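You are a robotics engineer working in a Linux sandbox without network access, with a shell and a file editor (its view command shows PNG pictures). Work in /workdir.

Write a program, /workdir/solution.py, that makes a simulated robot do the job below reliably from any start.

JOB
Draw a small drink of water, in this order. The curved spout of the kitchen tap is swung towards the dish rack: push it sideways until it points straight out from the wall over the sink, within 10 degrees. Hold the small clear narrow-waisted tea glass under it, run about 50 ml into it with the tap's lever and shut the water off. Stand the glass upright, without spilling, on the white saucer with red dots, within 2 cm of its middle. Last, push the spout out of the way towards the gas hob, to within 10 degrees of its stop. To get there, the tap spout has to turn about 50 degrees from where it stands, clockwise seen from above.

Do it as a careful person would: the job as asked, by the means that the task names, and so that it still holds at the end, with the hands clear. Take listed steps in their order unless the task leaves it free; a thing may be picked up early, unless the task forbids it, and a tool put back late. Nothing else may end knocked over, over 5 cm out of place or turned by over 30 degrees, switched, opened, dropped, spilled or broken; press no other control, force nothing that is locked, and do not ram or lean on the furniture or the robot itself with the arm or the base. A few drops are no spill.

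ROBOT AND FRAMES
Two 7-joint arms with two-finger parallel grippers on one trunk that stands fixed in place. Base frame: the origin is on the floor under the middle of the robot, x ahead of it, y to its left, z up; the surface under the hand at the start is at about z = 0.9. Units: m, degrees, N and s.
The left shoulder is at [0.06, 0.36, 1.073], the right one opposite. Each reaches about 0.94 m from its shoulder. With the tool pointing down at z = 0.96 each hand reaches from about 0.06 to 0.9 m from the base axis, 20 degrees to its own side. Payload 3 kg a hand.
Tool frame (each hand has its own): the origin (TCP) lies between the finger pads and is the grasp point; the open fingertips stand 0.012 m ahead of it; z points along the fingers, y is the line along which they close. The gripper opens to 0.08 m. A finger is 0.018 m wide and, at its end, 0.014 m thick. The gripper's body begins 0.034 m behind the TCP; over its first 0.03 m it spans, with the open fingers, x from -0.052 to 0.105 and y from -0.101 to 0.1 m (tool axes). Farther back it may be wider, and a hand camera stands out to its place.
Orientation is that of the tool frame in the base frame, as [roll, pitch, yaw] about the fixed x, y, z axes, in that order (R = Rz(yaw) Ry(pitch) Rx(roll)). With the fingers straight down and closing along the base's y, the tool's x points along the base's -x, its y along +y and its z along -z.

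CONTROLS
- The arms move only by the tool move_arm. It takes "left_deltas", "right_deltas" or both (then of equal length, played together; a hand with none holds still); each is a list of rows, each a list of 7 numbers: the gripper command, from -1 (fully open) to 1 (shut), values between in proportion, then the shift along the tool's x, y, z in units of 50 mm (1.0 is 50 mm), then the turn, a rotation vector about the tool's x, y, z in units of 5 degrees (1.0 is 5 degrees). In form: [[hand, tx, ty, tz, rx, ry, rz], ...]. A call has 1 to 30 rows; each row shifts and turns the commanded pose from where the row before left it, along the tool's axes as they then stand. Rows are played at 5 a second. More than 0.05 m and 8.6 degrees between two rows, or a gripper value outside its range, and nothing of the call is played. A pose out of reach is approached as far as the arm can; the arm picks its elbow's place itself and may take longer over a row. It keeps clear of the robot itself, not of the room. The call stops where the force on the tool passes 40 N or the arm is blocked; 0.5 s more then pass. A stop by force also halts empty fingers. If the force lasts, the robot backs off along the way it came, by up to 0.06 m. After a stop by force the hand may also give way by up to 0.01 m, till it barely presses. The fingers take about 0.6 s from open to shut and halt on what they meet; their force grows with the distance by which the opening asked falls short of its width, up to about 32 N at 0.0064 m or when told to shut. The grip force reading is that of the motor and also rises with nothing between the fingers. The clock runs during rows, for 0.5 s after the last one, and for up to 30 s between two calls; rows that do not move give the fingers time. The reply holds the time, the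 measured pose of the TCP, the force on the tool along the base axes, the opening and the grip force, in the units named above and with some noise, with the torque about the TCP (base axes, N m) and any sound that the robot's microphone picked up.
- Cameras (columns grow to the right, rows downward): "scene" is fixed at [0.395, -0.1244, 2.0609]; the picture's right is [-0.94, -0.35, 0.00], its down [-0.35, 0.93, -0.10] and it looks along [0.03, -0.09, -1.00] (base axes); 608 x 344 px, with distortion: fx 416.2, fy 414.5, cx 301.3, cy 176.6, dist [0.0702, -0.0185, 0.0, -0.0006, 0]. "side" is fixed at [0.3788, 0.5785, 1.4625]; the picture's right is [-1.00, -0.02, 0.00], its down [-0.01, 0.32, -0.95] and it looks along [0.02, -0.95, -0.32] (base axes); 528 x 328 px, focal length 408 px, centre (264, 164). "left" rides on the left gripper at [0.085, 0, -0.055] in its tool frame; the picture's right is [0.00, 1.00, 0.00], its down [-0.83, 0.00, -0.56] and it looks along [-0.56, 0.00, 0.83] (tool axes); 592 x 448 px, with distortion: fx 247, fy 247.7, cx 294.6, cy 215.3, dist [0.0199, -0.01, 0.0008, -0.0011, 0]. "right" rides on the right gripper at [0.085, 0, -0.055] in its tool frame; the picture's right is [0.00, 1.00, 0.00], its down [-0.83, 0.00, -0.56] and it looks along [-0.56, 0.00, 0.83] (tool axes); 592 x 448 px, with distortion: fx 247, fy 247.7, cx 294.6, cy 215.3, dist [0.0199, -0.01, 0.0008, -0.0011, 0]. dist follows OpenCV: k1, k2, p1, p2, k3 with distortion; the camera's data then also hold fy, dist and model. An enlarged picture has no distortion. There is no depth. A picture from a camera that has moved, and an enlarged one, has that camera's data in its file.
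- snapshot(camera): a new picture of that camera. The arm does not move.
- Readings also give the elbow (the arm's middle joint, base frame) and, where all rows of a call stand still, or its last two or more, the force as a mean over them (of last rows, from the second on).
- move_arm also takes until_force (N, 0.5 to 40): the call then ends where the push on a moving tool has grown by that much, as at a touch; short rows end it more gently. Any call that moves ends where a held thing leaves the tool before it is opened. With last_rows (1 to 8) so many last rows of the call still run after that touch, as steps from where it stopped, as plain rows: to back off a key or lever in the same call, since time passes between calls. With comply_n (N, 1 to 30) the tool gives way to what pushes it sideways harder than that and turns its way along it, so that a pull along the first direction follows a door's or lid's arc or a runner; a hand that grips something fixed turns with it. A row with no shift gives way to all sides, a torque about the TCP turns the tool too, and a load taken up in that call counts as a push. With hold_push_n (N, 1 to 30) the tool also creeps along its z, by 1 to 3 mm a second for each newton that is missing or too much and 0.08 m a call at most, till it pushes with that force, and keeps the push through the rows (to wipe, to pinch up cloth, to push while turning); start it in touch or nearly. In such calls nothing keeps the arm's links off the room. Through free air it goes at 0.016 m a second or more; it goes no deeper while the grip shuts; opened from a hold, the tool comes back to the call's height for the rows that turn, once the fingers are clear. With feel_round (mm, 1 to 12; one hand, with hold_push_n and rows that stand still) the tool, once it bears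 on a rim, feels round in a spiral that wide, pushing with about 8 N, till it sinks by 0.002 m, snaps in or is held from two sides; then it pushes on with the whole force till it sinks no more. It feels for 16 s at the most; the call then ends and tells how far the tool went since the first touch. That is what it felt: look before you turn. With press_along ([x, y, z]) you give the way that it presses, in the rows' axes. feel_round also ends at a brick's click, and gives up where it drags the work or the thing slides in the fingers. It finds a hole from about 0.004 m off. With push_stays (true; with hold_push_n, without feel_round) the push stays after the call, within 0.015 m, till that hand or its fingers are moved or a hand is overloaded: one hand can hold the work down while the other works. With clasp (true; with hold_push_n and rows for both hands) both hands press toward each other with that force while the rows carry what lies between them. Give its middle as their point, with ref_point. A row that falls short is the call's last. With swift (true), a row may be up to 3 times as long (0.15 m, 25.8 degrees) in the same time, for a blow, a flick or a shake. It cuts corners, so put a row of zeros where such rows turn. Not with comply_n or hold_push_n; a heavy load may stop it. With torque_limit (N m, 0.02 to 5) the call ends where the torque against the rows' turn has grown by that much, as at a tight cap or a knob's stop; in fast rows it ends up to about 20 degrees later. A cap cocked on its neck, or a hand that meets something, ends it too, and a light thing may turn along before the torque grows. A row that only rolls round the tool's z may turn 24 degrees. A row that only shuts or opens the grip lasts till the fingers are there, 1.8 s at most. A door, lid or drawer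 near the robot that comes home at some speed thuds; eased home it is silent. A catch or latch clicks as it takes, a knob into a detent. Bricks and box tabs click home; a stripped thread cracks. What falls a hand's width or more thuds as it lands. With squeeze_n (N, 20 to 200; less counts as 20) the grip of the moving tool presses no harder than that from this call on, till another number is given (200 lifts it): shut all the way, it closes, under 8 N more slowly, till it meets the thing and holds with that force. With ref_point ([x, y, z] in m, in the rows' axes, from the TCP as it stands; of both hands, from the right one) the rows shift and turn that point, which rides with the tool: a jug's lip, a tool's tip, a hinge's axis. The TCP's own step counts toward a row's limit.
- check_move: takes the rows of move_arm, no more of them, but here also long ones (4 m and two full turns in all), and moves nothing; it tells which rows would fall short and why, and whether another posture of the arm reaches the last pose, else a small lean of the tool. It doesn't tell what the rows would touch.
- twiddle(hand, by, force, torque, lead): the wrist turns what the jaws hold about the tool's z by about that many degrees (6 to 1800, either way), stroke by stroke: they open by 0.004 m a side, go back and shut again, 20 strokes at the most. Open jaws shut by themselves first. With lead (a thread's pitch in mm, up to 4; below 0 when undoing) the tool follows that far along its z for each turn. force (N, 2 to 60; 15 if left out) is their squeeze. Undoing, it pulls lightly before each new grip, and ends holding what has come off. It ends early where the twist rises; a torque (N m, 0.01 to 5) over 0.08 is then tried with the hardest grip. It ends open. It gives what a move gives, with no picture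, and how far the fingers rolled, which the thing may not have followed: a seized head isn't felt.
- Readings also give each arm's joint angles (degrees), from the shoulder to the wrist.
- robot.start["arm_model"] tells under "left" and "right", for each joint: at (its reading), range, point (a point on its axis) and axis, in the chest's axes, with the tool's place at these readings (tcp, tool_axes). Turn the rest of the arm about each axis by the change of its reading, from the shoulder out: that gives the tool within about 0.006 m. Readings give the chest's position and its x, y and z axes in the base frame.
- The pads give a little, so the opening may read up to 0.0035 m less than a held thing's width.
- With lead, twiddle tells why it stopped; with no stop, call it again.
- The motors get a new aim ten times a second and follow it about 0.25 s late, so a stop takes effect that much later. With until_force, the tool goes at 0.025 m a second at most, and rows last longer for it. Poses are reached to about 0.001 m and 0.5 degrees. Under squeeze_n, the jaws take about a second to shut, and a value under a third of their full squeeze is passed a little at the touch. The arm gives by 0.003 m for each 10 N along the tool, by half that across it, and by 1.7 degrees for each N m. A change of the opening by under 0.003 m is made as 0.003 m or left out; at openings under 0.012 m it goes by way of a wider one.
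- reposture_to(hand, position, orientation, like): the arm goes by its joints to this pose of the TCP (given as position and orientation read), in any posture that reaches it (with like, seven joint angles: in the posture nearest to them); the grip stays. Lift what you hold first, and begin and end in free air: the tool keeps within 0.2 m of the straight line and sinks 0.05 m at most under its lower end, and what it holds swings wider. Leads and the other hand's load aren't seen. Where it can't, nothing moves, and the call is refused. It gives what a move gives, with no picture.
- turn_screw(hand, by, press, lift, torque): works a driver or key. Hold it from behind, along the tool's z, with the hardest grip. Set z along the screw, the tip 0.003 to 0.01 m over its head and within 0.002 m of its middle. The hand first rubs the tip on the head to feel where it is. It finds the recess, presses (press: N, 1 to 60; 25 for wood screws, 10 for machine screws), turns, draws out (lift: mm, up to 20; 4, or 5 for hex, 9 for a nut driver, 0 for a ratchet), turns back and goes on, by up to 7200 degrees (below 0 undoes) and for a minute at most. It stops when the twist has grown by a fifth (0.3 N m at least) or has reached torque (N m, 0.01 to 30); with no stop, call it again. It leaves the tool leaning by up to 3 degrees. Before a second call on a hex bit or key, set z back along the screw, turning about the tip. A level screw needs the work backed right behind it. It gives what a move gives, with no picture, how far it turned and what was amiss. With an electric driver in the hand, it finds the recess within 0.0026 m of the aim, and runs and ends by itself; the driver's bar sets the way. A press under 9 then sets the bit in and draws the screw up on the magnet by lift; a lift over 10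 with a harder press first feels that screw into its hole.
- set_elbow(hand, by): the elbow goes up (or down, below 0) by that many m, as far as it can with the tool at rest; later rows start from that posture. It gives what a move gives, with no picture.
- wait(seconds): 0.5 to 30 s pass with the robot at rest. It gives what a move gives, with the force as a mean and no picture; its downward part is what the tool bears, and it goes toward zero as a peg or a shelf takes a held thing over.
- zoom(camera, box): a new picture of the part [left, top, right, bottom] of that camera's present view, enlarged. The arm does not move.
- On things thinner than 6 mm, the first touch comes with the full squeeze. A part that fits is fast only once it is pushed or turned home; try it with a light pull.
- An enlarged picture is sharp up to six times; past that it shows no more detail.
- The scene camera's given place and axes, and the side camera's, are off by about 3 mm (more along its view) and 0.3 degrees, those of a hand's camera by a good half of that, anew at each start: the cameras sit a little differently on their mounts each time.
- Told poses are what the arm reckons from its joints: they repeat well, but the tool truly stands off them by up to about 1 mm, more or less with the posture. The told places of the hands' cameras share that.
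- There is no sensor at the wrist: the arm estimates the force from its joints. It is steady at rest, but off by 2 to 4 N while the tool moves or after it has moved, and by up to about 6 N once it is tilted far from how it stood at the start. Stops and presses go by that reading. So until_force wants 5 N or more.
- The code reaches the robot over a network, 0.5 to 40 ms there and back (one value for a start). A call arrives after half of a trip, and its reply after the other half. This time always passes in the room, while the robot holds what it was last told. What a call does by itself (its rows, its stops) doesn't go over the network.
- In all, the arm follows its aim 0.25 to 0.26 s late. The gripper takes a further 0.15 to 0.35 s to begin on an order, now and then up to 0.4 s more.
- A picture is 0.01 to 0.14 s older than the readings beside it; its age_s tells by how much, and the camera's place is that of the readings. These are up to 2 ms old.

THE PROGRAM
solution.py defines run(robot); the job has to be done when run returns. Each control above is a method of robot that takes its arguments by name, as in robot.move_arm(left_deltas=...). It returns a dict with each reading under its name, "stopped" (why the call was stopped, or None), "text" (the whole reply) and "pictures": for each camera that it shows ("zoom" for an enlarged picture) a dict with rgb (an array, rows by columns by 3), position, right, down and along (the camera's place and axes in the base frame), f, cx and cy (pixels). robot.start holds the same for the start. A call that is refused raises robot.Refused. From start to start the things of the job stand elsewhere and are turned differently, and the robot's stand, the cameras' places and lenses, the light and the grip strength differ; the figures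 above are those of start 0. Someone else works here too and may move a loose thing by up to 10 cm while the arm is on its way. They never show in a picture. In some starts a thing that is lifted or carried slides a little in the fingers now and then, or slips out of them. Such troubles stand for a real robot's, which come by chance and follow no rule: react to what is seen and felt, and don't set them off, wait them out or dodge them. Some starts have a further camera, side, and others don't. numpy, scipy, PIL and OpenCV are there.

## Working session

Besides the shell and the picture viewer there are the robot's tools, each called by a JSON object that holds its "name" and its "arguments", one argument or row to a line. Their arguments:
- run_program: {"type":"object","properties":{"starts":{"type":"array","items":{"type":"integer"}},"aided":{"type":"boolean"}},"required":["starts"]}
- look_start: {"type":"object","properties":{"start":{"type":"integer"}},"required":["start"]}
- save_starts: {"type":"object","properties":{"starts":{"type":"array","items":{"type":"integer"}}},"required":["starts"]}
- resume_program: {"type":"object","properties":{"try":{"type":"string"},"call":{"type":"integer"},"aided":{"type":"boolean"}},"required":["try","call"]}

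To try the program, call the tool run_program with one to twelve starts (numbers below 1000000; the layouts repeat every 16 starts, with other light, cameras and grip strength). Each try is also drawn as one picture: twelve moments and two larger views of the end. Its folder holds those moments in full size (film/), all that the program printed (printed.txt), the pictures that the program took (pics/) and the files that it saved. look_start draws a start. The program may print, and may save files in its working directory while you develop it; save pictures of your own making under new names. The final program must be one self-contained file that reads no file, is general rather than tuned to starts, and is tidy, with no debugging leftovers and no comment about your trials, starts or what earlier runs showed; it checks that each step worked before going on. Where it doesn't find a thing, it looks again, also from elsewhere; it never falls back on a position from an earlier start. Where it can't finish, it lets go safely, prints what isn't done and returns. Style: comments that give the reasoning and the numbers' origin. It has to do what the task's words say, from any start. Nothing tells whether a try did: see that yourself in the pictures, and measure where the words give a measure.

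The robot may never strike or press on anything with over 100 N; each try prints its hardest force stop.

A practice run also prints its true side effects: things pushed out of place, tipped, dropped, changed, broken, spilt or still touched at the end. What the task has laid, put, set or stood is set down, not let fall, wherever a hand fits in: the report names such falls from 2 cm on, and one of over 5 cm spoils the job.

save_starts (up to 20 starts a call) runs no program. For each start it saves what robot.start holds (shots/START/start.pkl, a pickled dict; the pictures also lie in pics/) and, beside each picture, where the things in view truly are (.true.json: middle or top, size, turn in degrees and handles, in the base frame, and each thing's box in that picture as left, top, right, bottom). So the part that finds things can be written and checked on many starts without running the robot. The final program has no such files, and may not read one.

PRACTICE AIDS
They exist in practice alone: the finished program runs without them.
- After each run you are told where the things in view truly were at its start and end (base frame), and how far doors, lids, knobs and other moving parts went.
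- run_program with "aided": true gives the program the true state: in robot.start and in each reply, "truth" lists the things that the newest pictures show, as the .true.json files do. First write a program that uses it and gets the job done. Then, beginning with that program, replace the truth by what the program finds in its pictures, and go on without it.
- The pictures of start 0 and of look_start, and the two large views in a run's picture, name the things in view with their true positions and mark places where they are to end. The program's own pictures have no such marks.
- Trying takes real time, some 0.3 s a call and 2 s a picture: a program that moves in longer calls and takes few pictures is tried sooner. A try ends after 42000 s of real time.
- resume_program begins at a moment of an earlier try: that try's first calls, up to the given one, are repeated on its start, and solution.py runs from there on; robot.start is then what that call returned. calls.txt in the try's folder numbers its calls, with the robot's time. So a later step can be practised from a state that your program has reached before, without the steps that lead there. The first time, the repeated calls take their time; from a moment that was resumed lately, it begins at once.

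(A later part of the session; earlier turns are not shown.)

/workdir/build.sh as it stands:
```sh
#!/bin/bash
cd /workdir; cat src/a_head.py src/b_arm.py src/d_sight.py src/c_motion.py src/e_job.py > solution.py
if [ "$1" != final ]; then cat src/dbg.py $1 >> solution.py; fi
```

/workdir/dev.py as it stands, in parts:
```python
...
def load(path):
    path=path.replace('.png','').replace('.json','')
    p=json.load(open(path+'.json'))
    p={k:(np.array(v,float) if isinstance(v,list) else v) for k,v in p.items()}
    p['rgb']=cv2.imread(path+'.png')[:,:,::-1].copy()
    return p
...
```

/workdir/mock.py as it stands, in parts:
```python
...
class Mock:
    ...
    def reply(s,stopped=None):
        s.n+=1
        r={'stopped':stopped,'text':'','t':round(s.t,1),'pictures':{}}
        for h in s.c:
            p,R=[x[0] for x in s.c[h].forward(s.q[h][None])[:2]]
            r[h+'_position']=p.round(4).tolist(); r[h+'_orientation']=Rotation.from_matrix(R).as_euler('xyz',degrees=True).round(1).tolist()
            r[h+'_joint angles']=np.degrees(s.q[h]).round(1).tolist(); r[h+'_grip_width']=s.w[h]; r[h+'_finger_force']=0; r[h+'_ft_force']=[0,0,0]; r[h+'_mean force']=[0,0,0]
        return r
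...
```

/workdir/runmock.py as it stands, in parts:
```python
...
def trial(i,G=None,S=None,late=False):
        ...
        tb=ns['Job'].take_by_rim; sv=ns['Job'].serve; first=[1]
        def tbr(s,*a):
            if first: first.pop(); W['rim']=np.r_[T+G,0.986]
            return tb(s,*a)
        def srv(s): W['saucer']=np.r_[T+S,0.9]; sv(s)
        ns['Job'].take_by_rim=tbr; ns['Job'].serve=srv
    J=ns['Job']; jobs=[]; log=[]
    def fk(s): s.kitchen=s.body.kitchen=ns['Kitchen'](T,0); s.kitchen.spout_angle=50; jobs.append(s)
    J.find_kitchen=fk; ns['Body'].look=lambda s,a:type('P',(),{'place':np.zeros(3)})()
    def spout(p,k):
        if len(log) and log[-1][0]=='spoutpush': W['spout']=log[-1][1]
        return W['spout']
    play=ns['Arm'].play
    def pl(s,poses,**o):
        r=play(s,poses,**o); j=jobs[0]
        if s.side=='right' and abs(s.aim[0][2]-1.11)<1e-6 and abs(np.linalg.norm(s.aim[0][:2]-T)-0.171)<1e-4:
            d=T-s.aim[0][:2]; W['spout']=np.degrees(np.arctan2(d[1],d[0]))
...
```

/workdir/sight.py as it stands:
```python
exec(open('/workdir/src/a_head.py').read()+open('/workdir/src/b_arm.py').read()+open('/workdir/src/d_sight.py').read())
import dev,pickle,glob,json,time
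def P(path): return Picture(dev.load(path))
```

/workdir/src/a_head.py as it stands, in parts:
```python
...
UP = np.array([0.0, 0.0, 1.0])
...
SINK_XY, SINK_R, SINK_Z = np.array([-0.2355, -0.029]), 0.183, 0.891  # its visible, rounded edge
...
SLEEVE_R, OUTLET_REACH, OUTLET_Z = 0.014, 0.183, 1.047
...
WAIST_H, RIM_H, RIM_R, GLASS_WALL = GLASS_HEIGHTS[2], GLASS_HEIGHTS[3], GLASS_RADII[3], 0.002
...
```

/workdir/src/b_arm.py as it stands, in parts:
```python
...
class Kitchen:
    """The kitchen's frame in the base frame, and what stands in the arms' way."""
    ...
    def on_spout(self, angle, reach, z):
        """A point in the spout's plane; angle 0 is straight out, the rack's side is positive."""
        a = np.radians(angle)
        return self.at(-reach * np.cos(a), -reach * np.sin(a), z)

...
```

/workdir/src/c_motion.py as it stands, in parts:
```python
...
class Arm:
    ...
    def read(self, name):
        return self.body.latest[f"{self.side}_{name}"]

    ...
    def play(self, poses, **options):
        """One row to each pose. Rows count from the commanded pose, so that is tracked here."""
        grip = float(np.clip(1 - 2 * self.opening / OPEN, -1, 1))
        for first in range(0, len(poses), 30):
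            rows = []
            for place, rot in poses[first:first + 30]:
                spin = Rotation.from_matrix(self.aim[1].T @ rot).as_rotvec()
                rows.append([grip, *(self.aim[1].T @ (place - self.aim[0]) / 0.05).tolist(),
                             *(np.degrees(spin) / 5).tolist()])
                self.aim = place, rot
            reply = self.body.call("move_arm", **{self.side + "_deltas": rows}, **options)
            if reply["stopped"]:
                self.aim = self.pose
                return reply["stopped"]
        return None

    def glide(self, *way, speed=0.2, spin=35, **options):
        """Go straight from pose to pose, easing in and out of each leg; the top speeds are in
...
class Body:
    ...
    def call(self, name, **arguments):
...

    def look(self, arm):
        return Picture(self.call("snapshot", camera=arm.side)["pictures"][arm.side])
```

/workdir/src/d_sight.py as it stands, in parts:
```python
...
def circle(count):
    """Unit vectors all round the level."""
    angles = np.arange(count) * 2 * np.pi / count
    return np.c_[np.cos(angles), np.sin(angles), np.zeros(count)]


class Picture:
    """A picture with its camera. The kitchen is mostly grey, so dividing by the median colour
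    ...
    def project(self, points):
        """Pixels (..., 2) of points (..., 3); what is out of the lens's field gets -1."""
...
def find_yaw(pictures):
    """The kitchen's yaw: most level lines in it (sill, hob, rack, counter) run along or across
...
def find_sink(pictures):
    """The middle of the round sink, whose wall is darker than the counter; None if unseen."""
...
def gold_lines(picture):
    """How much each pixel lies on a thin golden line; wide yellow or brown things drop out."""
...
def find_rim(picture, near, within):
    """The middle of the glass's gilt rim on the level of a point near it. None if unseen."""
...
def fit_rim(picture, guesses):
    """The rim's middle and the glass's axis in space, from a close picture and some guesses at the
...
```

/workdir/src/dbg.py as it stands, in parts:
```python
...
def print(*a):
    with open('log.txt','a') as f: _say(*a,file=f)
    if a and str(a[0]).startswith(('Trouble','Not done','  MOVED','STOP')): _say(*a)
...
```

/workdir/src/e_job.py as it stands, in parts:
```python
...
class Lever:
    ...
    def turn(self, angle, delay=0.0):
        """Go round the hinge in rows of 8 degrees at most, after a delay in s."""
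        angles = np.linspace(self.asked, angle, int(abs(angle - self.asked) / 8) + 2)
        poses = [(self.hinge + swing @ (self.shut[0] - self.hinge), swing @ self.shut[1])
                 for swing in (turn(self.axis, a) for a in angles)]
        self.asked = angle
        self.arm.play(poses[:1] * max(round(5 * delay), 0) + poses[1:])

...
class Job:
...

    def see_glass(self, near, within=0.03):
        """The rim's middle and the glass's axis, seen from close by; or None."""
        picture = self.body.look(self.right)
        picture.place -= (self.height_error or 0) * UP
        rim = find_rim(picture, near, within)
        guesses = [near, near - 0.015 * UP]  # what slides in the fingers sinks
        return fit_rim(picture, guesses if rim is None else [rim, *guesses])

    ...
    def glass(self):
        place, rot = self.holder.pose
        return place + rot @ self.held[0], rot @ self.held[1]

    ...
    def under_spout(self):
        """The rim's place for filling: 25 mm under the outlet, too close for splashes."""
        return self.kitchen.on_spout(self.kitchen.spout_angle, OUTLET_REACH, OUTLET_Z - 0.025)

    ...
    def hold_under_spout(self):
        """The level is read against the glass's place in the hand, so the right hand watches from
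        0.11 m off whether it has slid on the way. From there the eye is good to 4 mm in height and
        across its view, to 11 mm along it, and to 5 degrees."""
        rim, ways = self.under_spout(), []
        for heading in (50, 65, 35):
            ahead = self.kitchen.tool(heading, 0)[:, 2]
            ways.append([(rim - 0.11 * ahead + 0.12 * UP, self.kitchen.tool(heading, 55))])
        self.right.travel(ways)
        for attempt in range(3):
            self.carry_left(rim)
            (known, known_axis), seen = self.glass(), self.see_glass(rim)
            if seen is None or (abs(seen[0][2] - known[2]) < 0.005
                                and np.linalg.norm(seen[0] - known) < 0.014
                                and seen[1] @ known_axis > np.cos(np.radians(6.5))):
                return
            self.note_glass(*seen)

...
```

```bash
cd /workdir && tail -12 runs/033_start116/calls.txt; ls runs/033_start116/pics | grep png | tr '\n' ' '; ls runs/033_start116/film; cat x_fault.py
```

```text
21 36.0 s reposture_to
22 37.8 s reposture_to
23 38.5 s move_arm
24 39.8 s move_arm
25 39.8 s snapshot
26 42.5 s move_arm
27 42.5 s snapshot
28 44.6 s move_arm
29 44.6 s snapshot
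30 47.0 s move_arm
31 48.6 s move_arm
32 49.6 s move_arm
000_left.png 000_right.png 000_scene.png 000_side.png 014_right.png 019_right.png 024_right.png 031_right.png 034_right.png 036_right.png 00_0s.png
01_5s.png
02_11s.png
03_11s.png
04_16s.png
05_24s.png
06_29s.png
07_36s.png
08_42s.png
09_42s.png
10_49s.png
11_50s.png

_run=run
def run(robot):
    g=[t for t in robot.start['truth'] if t['name']=='tea glass'][0]['centre']
    mode={0.413:'left',0.291:'right',0.365:'drop'}[g[0]]
    def fail(*a): raise Failed('forced')
    if mode=='left': Job.run_water=fail
    if mode=='right': Job.hover_over_saucer=fail
    if mode=='drop':
        old=Job.pass_to_left
        def once(self):
            Job.pass_to_left=old
            r=self.right; r.move(raised(r.aim,-0.04),speed=0.05)
            self.body.robot.move_arm(right_deltas=[[-1,0,0,0,0,0,0]]*2)
            self.body.robot.move_arm(right_deltas=[[-1,0,0,-0.7,0,0,0]]*1)
            self.body.call('move_arm',right_deltas=[[1,0,0,0,0,0,0]]*6)
        Job.pass_to_left=once
    _run(robot)
```

View /workdir/runs/033_start116/film.png

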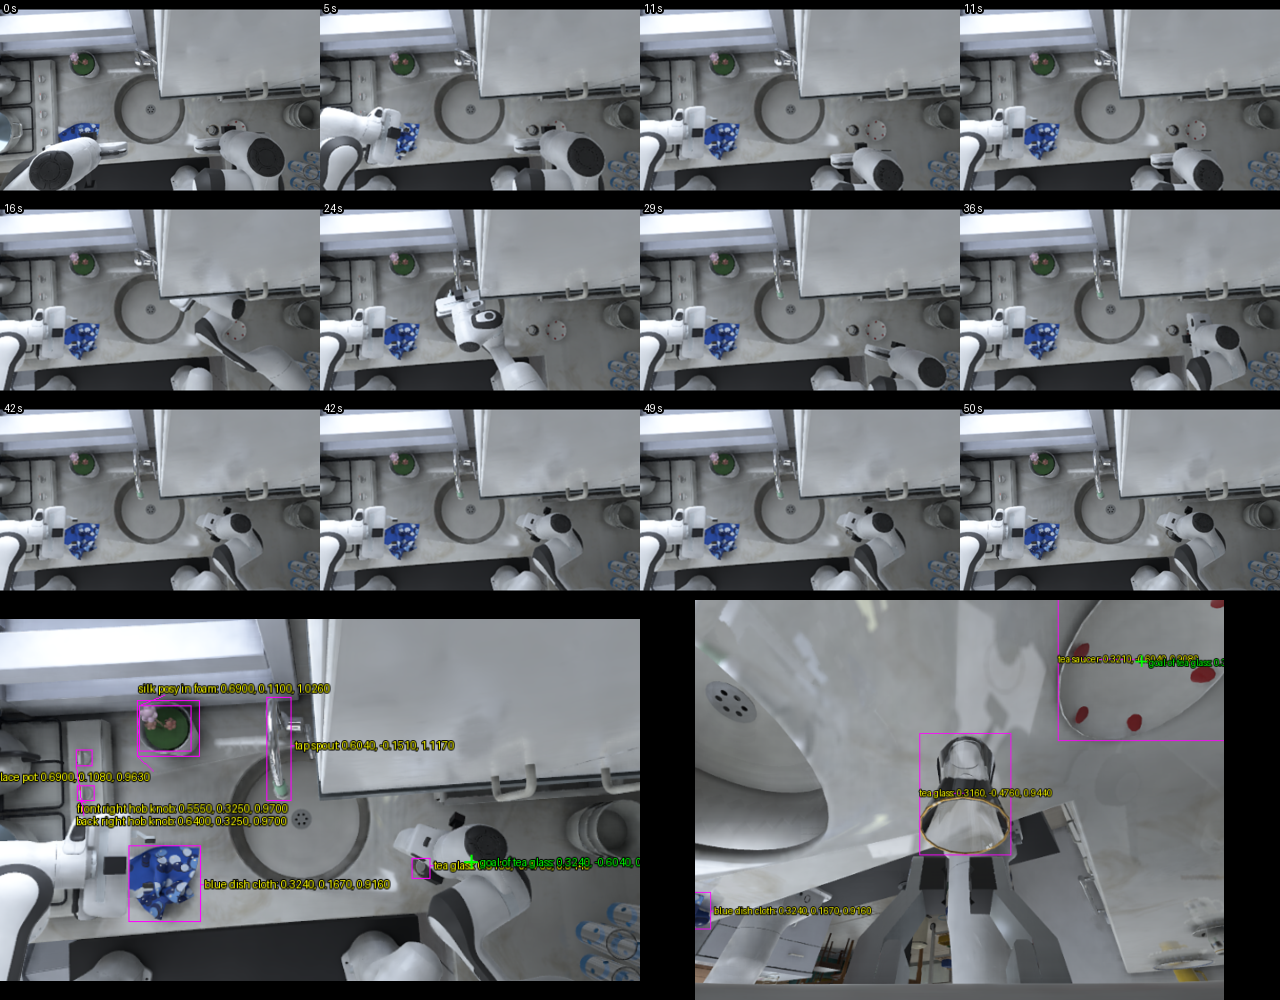

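```bash
cd /workdir && python3 - <<'E'
p='src/c_motion.py'
s=open(p).read()
old='''            if reply["stopped"]:
                self.aim = self.pose
                return reply["stopped"]
'''
new='''            if reply["stopped"]:
                if self.has_glass:  # if it has slipped out, the jaws take a second to show that
                    self.body.call("wait", seconds=1)
                self.aim = self.pose
                return reply["stopped"]
'''
assert old in s; s=s.replace(old,new)
open(p,'w').write(s)
E
./build.sh
```

```text
(no output)
```

{"name": "run_program", "arguments": {
  "starts": [116],
  "aided": true
}}

```text
start 116: the program ran to its end; ended at 192 s after 141 calls; force stops 0; side effects: none; picture: runs/034_start116/film.png
truly, at the start (base frame, m): tap spout middle [0.638, -0.223, 1.117], turned to 50.0 degrees (shut -35.0, open 50.0); tea glass middle [0.335, -0.478, 0.943], turned -122.0 degrees; tea saucer middle [0.321, -0.604, 0.908], turned 171.0 degrees; serving spoon middle [0.53, -0.571, 1.005], turned 119.0 degrees; serving spoon middle [0.574, -0.574, 1.009], turned 34.0 degrees; serving spoon middle [0.552, -0.606, 1.003], turned -82.0 degrees; glass wall cupboard door middle [0.478, -0.371, 1.754], turned to 0.0 degrees (shut 0.0, open 92.0)
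truly, at the end (base frame, m): tap spout middle [0.618, -0.101, 1.117], turned to -30.8 degrees (shut -35.0, open 50.0); tea glass middle [0.324, -0.603, 0.948], turned 149.0 degrees; tea saucer middle [0.321, -0.604, 0.908], turned 171.0 degrees; blue dish cloth middle [0.324, 0.167, 0.916], its own corners [[0.237, 0.197, 0.901], [0.285, 0.097, 0.902], [0.404, 0.079, 0.901], [0.364, 0.279, 0.924]], 51% lying open; front right hob knob middle [0.555, 0.325, 0.97], turned to 0.0 degrees (shut 0.0, open 160.0); silk posy in foam middle [0.69, 0.11, 1.026], turned -90.0 degrees; lace pot middle [0.69, 0.108, 0.963], turned -90.0 degrees; back right hob knob middle [0.64, 0.325, 0.97], turned to 0.0 degrees (shut 0.0, open 160.0); kitchen tap lever middle [0.644, -0.22, 0.967], turned to -0.0 degrees (shut 0.0, open 48.0); steel soup pot lid middle [0.405, 0.505, 1.089], turned -90.0 degrees; steel soup pot middle [0.405, 0.505, 1.027], turned -90.0 degrees; soap pump middle [0.7, -0.305, 1.06], slid to -0.0 (shut 0.0, open 0.014)
truly, parts that move: tap spout turns from -35 (shut) to 50 (open) degrees: 50 at the start, -30.8 to 50 on the way, -30.8 at the end; glass wall cupboard door turns from 0 (shut) to 92 (open) degrees: 0 at the start, 0 to 0 on the way, 0 at the end; front left hob knob turns from 0 (shut) to 160 (open) degrees: 0 at the start, 0 to 0 on the way, 0 at the end; hob spark button slides from 0 (shut) to 3 (open) mm: -0 at the start, -0 to -0 on the way, -0 at the end; back left hob knob turns from 0 (shut) to 160 (open) degrees: 0 at the start, 0 to 0 on the way, 0 at the end; front right hob knob turns from 0 (shut) to 160 (open) degrees: 0 at the start, 0 to 0 on the way, 0 at the end; back right hob knob turns from 0 (shut) to 160 (open) degrees: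 0 at the start, 0 to 0 on the way, 0 at the end; soap pump slides from 0 (shut) to 14 (open) mm: -0 at the start, -0 to -0 on the way, -0 at the end
```

```bash
cd /workdir && cat runs/034_start116/printed.txt; grep -cE "Trouble|left the tool" runs/034_start116/log.txt; grep -E "^== " runs/034_start116/log.txt | tr '\n' ' '; echo; grep -n -A3 'if reply\["stopped"\]:' src/c_motion.py | head -8; tail -2 solution.py | cut -c1-100; python3 t65.py 'runs/033_start11[7-9]' 'runs/033_start12*'; cat runs/033_start11[7-9]/printed.txt runs/033_start12*/printed.txt
```

```text
0
== find_kitchen == park_left == swing_spout == pick_glass == pass_to_left == fill_glass == shut_water == pass_to_right == serve == hover_over_saucer == touch_down == release == clear_spout == park_left == swing_spout 
40:            if reply["stopped"]:
41-                if self.has_glass:  # if it has slipped out, the jaws take a second to show that
42-                    self.body.call("wait", seconds=1)
43-                self.aim = self.pose
--
212:            if reply["stopped"]:
213-                raise Failed(f"the {self.side} arm was stopped ({reply['stopped']})")
214-            if np.abs(self.q - q).max() > np.radians(8):
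    globals()[name]=g
for _n in ('find_rim','fit_rim','find_saucer','unroll_glass'): _rec(_n)
033_start117 ml by change 24 by edge 50 spout -0.2 
033_start118 ml by change 51 by edge 50 spout -0.1 
033_start119 ml by change 50 by edge 58 spout -0.9 
033_start120 ml by change 54 by edge 49 spout 0.5 
033_start121 ml by change 52 by edge 51 spout 0.8 
033_start122 ml by change 49 by edge 49 spout -0.4 
033_start123 ml by change 3 by edge 49 spout -1.4 
```

{"name": "save_starts", "arguments": {
  "starts": [116]
}}

```text
shots/116: start.pkl, pics/000_scene.true.json, pics/000_right.true.json, pics/000_left.true.json, pics/000_side.true.json
```

View /workdir/v/m.png

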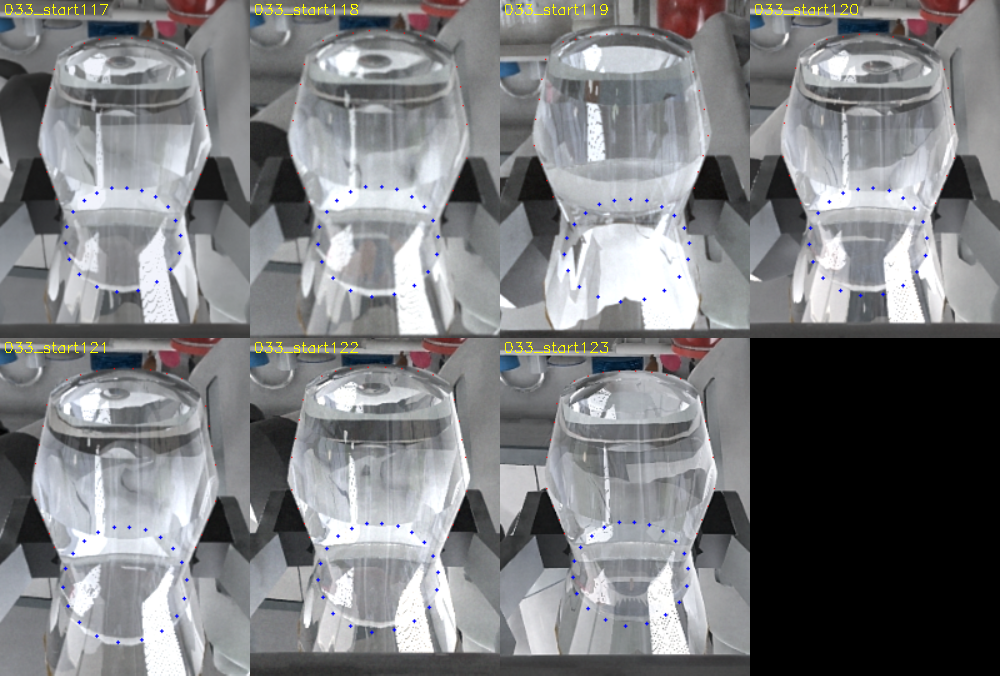

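```bash
cd /workdir && d=runs/033_start119; sed -n '28,90p' $d/calls.txt | sed 's/ s / /; s/reposture_to/rep/; s/move_arm/mv/; s/snapshot/snap/' | tr '\n' ';'; echo; python3 - <<'E'
import glob,cv2,numpy as np,json,os
d='runs/033_start119'
L=sorted(glob.glob(d+'/pics/*_left.png'))[1:]
T=[]
for f in L:
    j=json.load(open(f[:-4]+'.json')); print(os.path.basename(f),j['position'],j['along'])
    a=cv2.resize(cv2.imread(f)[130:440,195:395],None,fx=1.1,fy=1.1); cv2.putText(a,os.path.basename(f)[:3],(3,14),0,0.5,(0,255,255)); T.append(a)
while len(T)%6: T.append(T[0]*0)
cv2.imwrite('v/m.png',np.vstack([np.hstack(T[i:i+6]) for i in range(0,len(T),6)]))
print([os.path.basename(f)[:3] for f in sorted(glob.glob(d+'/pics/*_right.png'))])
E
```

```text
28 44.3 mv;29 44.3 snap;30 46.4 mv;31 46.4 snap;32 49.4 mv;33 51.3 mv;34 51.3 snap;35 57.2 mv;36 57.2 snap;37 58.3 mv;38 59.2 mv;39 60.6 rep;40 62.0 rep;41 62.7 mv;42 62.7 snap;43 64.7 mv;44 64.7 snap;45 67.5 mv;46 70.0 mv;47 71.3 mv;48 73.0 mv;49 73.0 snap;50 74.4 mv;51 76.0 rep;52 76.7 mv;53 81.2 mv;54 81.2 snap;55 83.2 mv;56 83.2 snap;57 85.6 mv;58 87.6 rep;59 89.2 rep;60 90.8 rep;61 91.5 mv;62 94.0 mv;63 96.6 mv;64 97.3 mv;65 98.0 mv;66 98.7 mv;67 98.7 snap;68 99.8 wait;69 99.8 snap;70 100.8 wait;71 100.8 snap;72 101.8 wait;73 101.8 snap;74 102.8 wait;75 102.8 snap;76 104.8 mv;77 105.5 mv;78 107.0 wait;79 107.0 snap;80 108.0 wait;81 108.0 snap;82 109.7 mv;83 111.4 mv;84 112.3 rep;85 113.9 rep;86 115.5 rep;87 117.2 rep;88 118.6 rep;89 120.2 rep;90 120.9 mv;
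055_left.png [0.4579, -0.0953, 0.9316] [-0.0814, -0.9095, 0.4077]
083_left.png [0.5861, -0.064, 0.9219] [-0.0971, -0.9567, 0.2745]
086_left.png [0.5862, -0.0638, 0.9217] [-0.097, -0.9567, 0.2745]
088_left.png [0.5862, -0.0638, 0.9217] [-0.097, -0.9567, 0.2745]
090_left.png [0.5862, -0.0638, 0.9217] [-0.0969, -0.9567, 0.2745]
092_left.png [0.5862, -0.0639, 0.9217] [-0.097, -0.9567, 0.2745]
097_left.png [0.5861, -0.0638, 0.9218] [-0.0971, -0.9566, 0.2747]
099_left.png [0.5861, -0.0638, 0.9218] [-0.0971, -0.9566, 0.2746]
['000', '016', '022', '027', '034', '037', '039', '043', '046', '053', '061', '068', '070', '111', '119', '121', '123', '128', '131', '132', '135', '139', '140', '149', '154']
```

View /workdir/v/m.png

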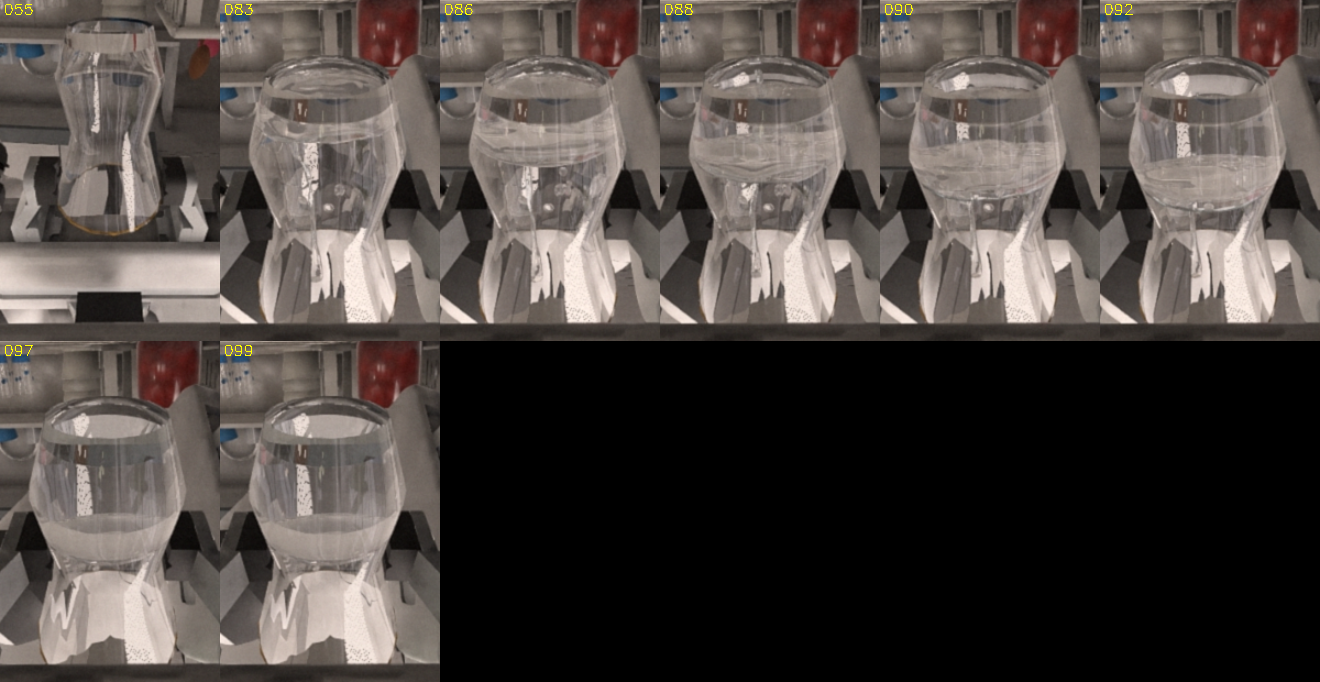

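```bash
cd /workdir && cat > t66.py <<'E'
from sight import *
d='runs/033_start119'
s0=[P(d+'/pics/000_%s.png'%s) for s in('left','right')]
sink,yaw=find_sink(s0),find_yaw(s0); k=Kitchen(sink-turn(UP,yaw)[:2,:2]@SINK_XY,yaw)
rim=k.on_spout(0,OUTLET_REACH,OUTLET_Z-0.025); print('aim',rim.round(4))
T=[]
for n in('068','070'):
    p=P(d+'/pics/%s_right.png'%n); print(p.place,p.axes[2])
    r=find_rim(p,rim,0.03); g=[rim,rim-0.015*UP]; f=fit_rim(p,g if r is None else [r,*g])
    print(n,'find',r is not None and ((r-rim)*1000).round(1),'fit',f and (((f[0]-rim)*1000).round(1),f[1].round(3),np.degrees(np.arccos(f[1][2])).round(1)))
    im=np.uint8(np.clip(p.rgb*130,0,255))[...,::-1].copy(); c=p.project(rim[None])[0].astype(int)
    gl=cv2.cvtColor(np.uint8(np.clip(gold_lines(p)*1500,0,255)),cv2.COLOR_GRAY2BGR)
    for a in(im,gl):
        a=cv2.resize(a[c[1]-60:c[1]+60,c[0]-75:c[0]+75],None,fx=4,fy=4,interpolation=cv2.INTER_CUBIC)
        if f:
            R=Rotation.align_vectors([f[1]],[UP])[0]
            for u in p.project(f[0]+R.apply(RIM_R*circle(24))): cv2.circle(a,tuple(np.int32((u-c+[75.5,60.5])*4).tolist()),2,(255,0,0),-1)
        T.append(a)
cv2.imwrite('v/m.png',np.vstack([np.hstack(T[:2]),np.hstack(T[2:])]))
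E
python3 t66.py
```

```text
aim [ 0.5684 -0.1535  1.022 ]
[ 0.4318 -0.3162  1.1375] [ 0.6035  0.716  -0.3508]
068 find [ 3.8 -0.2  0. ] fit (array([-4.1, -9.4,  3.6]), array([0.053, 0.159, 0.986]), np.float64(9.6))
[ 0.4318 -0.3162  1.1375] [ 0.6035  0.7161 -0.3506]
070 find [1.8 1.8 0. ] fit None
```

View /workdir/v/m.png

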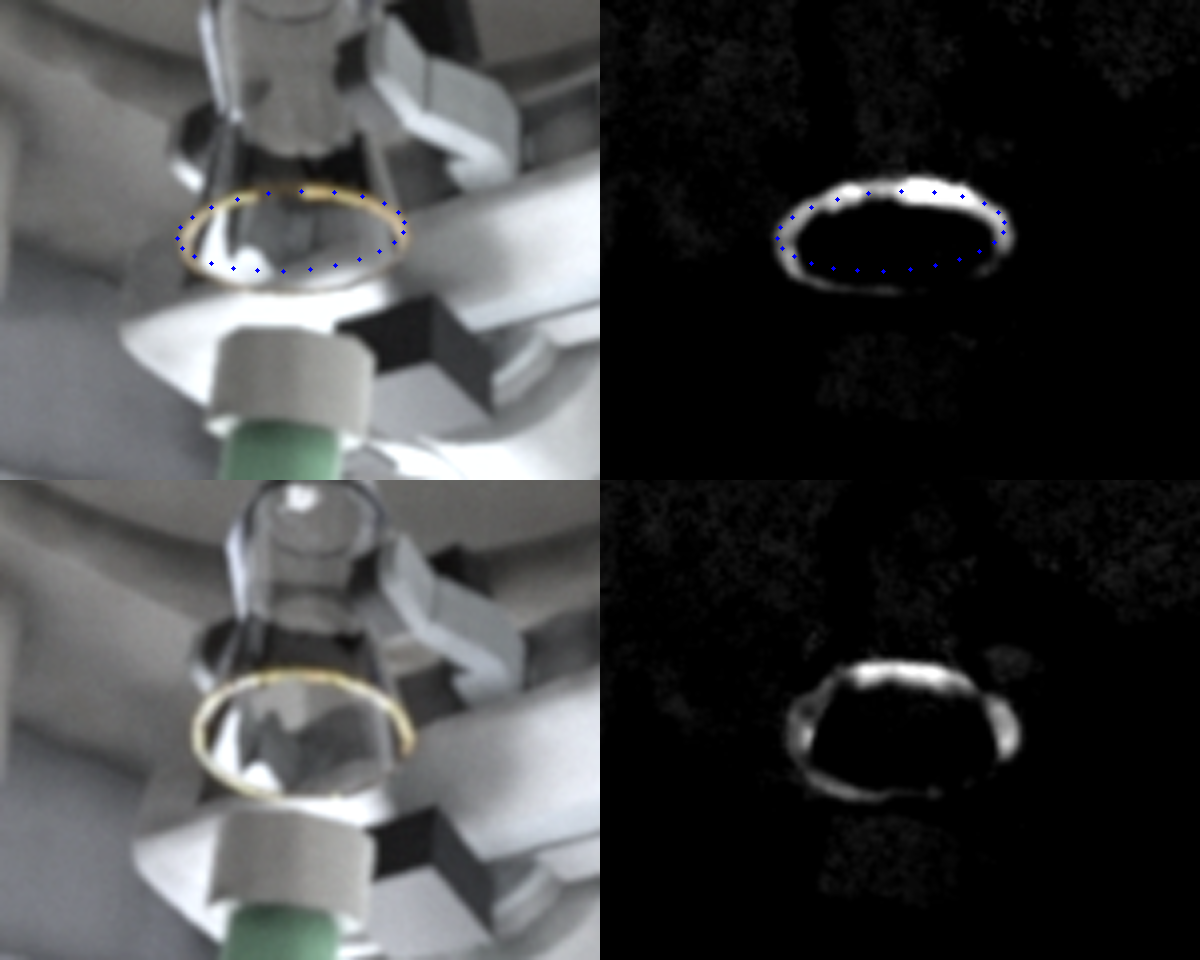

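```bash
cd /workdir && grep -h "MOVED #" runs/0[123]*/log.txt | awk '{print $3,$4}' | sort | uniq -c; cat > t67.py <<'E'
from sight import *
import os,sys
rows=[]
for d in sorted(glob.glob('runs/02[35-9]*')+glob.glob('runs/03*')):
    try:
        s0=[P(d+'/pics/000_%s.png'%s) for s in('left','right')]
        sink,yaw=find_sink(s0),find_yaw(s0); k=Kitchen(sink-turn(UP,yaw)[:2,:2]@SINK_XY,yaw)
    except Exception: continue
    rim=k.on_spout(0,OUTLET_REACH,OUTLET_Z-0.025)
    for f in sorted(glob.glob(d+'/pics/*_right.png')):
        j=json.load(open(f[:-4]+'.json')); v=np.array(j['position'])-rim
        if not(abs(v[2]-0.116)<0.006 and abs(np.linalg.norm(v[:2])-0.205)<0.015 and abs(j['along'][2]+0.35)<0.02): continue
        p=P(f); r=find_rim(p,rim,0.03); g=[rim,rim-0.015*UP]; x=fit_rim(p,g if r is None else [r,*g])
        if x is None: rows.append((0,d[5:],None)); break
        lines=gold_lines(p); px=np.argwhere(lines>np.maximum(0.05,0.6*cv2.dilate(lines,np.ones((5,5)))))[:,::-1]
        R=Rotation.align_vectors([x[1]],[UP])[0]
        cover=(KDTree(px).query(p.project(x[0]+R.apply(RIM_R*circle(600))))[0]<2).mean()
        rows.append((round(cover,2),d[5:],'off %.0f z %.1f tilt %.1f'%(np.linalg.norm(x[0]-rim)*1e3,(x[0]-rim)[2]*1e3,np.degrees(np.arccos(x[1][2]))),np.degrees(np.arccos(x[1][2]))))
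        break
rows.sort(key=lambda r:r[0]); print(len(rows))
for r in rows:
    if r[0]<0.9: print(*r[:3])
g=[r[3] for r in rows if r[0]>=0.9]; print('cover>=0.9:',len(g),'worst tilt',np.round(sorted(g)[-4:],1))
E
python3 t67.py
```

```text
      1 pass_to_left right
      7 pick_glass free
56
0 029_start105 None
0.65 027_start37 off 26 z -13.2 tilt 12.7
0.65 034_start116 off 4 z 1.5 tilt 2.6
0.66 033_start119 off 11 z 3.6 tilt 9.6
0.69 023_start22 off 8 z 0.7 tilt 6.0
0.69 032_start108 off 4 z 1.9 tilt 2.3
0.7 030_start100 off 4 z 1.0 tilt 2.2
0.7 031_start45 off 2 z 0.4 tilt 6.1
0.7 033_start118 off 8 z 3.0 tilt 3.2
0.7 033_start121 off 8 z 4.1 tilt 2.4
0.71 028_start45 off 3 z 1.2 tilt 2.9
0.71 033_start120 off 8 z -0.9 tilt 4.9
0.72 031_start8 off 6 z 0.2 tilt 3.7
0.72 032_start113 off 9 z 1.2 tilt 3.1
0.73 023_start23 off 3 z -0.2 tilt 2.3
0.73 026_start37 off 4 z 1.2 tilt 4.9
0.73 032_start111 off 4 z -0.1 tilt 2.8
0.74 023_start10 off 2 z -0.4 tilt 3.2
0.74 023_start25 off 5 z -0.1 tilt 2.7
0.74 028_start43 off 2 z -0.1 tilt 3.0
0.74 028_start46 off 5 z -1.0 tilt 2.9
0.75 028_start44 off 2 z -1.8 tilt 1.9
0.76 025_start32 off 6 z 2.2 tilt 2.6
0.76 025_start33 off 4 z -3.5 tilt 1.1
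0.76 027_start38 off 4 z -1.6 tilt 2.8
0.76 028_start32 off 5 z 1.9 tilt 2.4
0.76 031_start100 off 5 z 0.9 tilt 3.5
0.76 033_start122 off 4 z -0.7 tilt 3.6
0.76 033_start123 off 4 z -0.5 tilt 3.0
0.77 029_start104 off 1 z 0.9 tilt 1.2
0.78 025_start30 off 8 z 0.1 tilt 3.2
0.78 027_start42 off 3 z -2.5 tilt 1.5
0.78 029_start106 off 6 z 1.4 tilt 3.2
0.78 029_start107 off 7 z 3.6 tilt 1.4
0.78 032_start109 off 8 z -0.2 tilt 2.0
0.78 032_start112 off 4 z 1.1 tilt 2.8
0.78 032_start115 off 5 z -0.1 tilt 3.4
0.78 033_start117 off 5 z -3.3 tilt 2.8
0.79 025_start31 off 5 z -0.5 tilt 3.9
0.79 026_start38 off 4 z -0.4 tilt 2.7
0.79 028_start31 off 4 z -1.0 tilt 3.0
0.79 031_start46 off 9 z 0.9 tilt 2.5
0.8 025_start34 off 6 z 0.4 tilt 3.2
0.8 025_start35 off 2 z -2.2 tilt 2.1
0.8 026_start42 off 8 z -2.5 tilt 0.9
0.8 029_start100 off 3 z 1.0 tilt 2.8
0.8 029_start102 off 5 z -0.3 tilt 2.0
0.81 023_start24 off 5 z 0.9 tilt 2.6
0.81 029_start101 off 5 z -1.4 tilt 2.2
0.81 029_start103 off 2 z 1.1 tilt 2.4
0.81 032_start110 off 4 z 0.6 tilt 2.0
0.84 025_start28 off 3 z -2.0 tilt 2.1
0.85 025_start29 off 5 z 1.7 tilt 0.6
cover>=0.9: 3 worst tilt [0.2 0.7 6. ]
```

```bash
cd /workdir && sed -n '/== fill_glass/,+9p' runs/027_start37/log.txt | grep -E "fit_rim|move l" | cut -c1-170; python3 - <<'E'
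p='src/c_motion.py'
s=open(p).read()
old='''    def look(self, arm):
        return Picture(self.call("snapshot", camera=arm.side)["pictures"][arm.side])
'''
new='''    def look(self, arm):
        return Picture(self.call("snapshot", camera=arm.side)["pictures"][arm.side])

    def look_closer(self, arm, point, times):
        """An enlarged picture round a point."""
        picture = self.look(arm)
        size = np.array(picture.grey.shape[::-1])
        half = size / (2 * times)
        middle = np.clip(picture.project(point), half, size - half)
        box = np.r_[middle - half, middle + half].astype(int).tolist()
        return Picture(self.call("zoom", camera=arm.side, box=box)["pictures"]["zoom"])
'''
assert old in s; s=s.replace(old,new); open(p,'w').write(s)
p='src/e_job.py'
s=open(p).read()
old='''    def see_glass(self, near, within=0.03):
        """The rim's middle and the glass's axis, seen from close by; or None."""
        picture = self.body.look(self.right)
'''
new='''    def see_glass(self, near, within=0.03, times=None):
        """The rim's middle and the glass's axis, seen from close by or enlarged; or None."""
        picture = self.body.look_closer(self.right, near, times) if times else self.body.look(self.right)
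'''
assert old in s; s=s.replace(old,new)
old="self.glass(), self.see_glass(rim)\n"
assert old in s; s=s.replace(old,"self.glass(), self.see_glass(rim, times=3)\n")
open(p,'w').write(s)
s=open('runmock.py').read()
s=s.replace("ns['Body'].look=lambda s,a:","ns['Body'].look=ns['Body'].look_closer=lambda s,*a:")
open('runmock.py','w').write(s)
E
cat > x_zoom.py <<'E'

_hus=Job.hold_under_spout
def _h(self):
    _hus(self)
    for t in (None,2.5,4):
        print('times',t); self.see_glass(self.under_spout(),times=t)
    raise SystemExit
Job.hold_under_spout=_h
_run=run
def run(robot):
    try: _run(robot)
    except SystemExit: pass
E
./build.sh x_zoom.py
```

```text
#52 78.8 move l [0.5723, -0.1024, 0.9857] F [-1.3, 0.1, 3.8] w 0.0362 22.9 q [4, 31, 30, 109, 92, 55, -139]  ([0.572, -0.097, 0.979], 4)  
   fit_rim None 0.99
```

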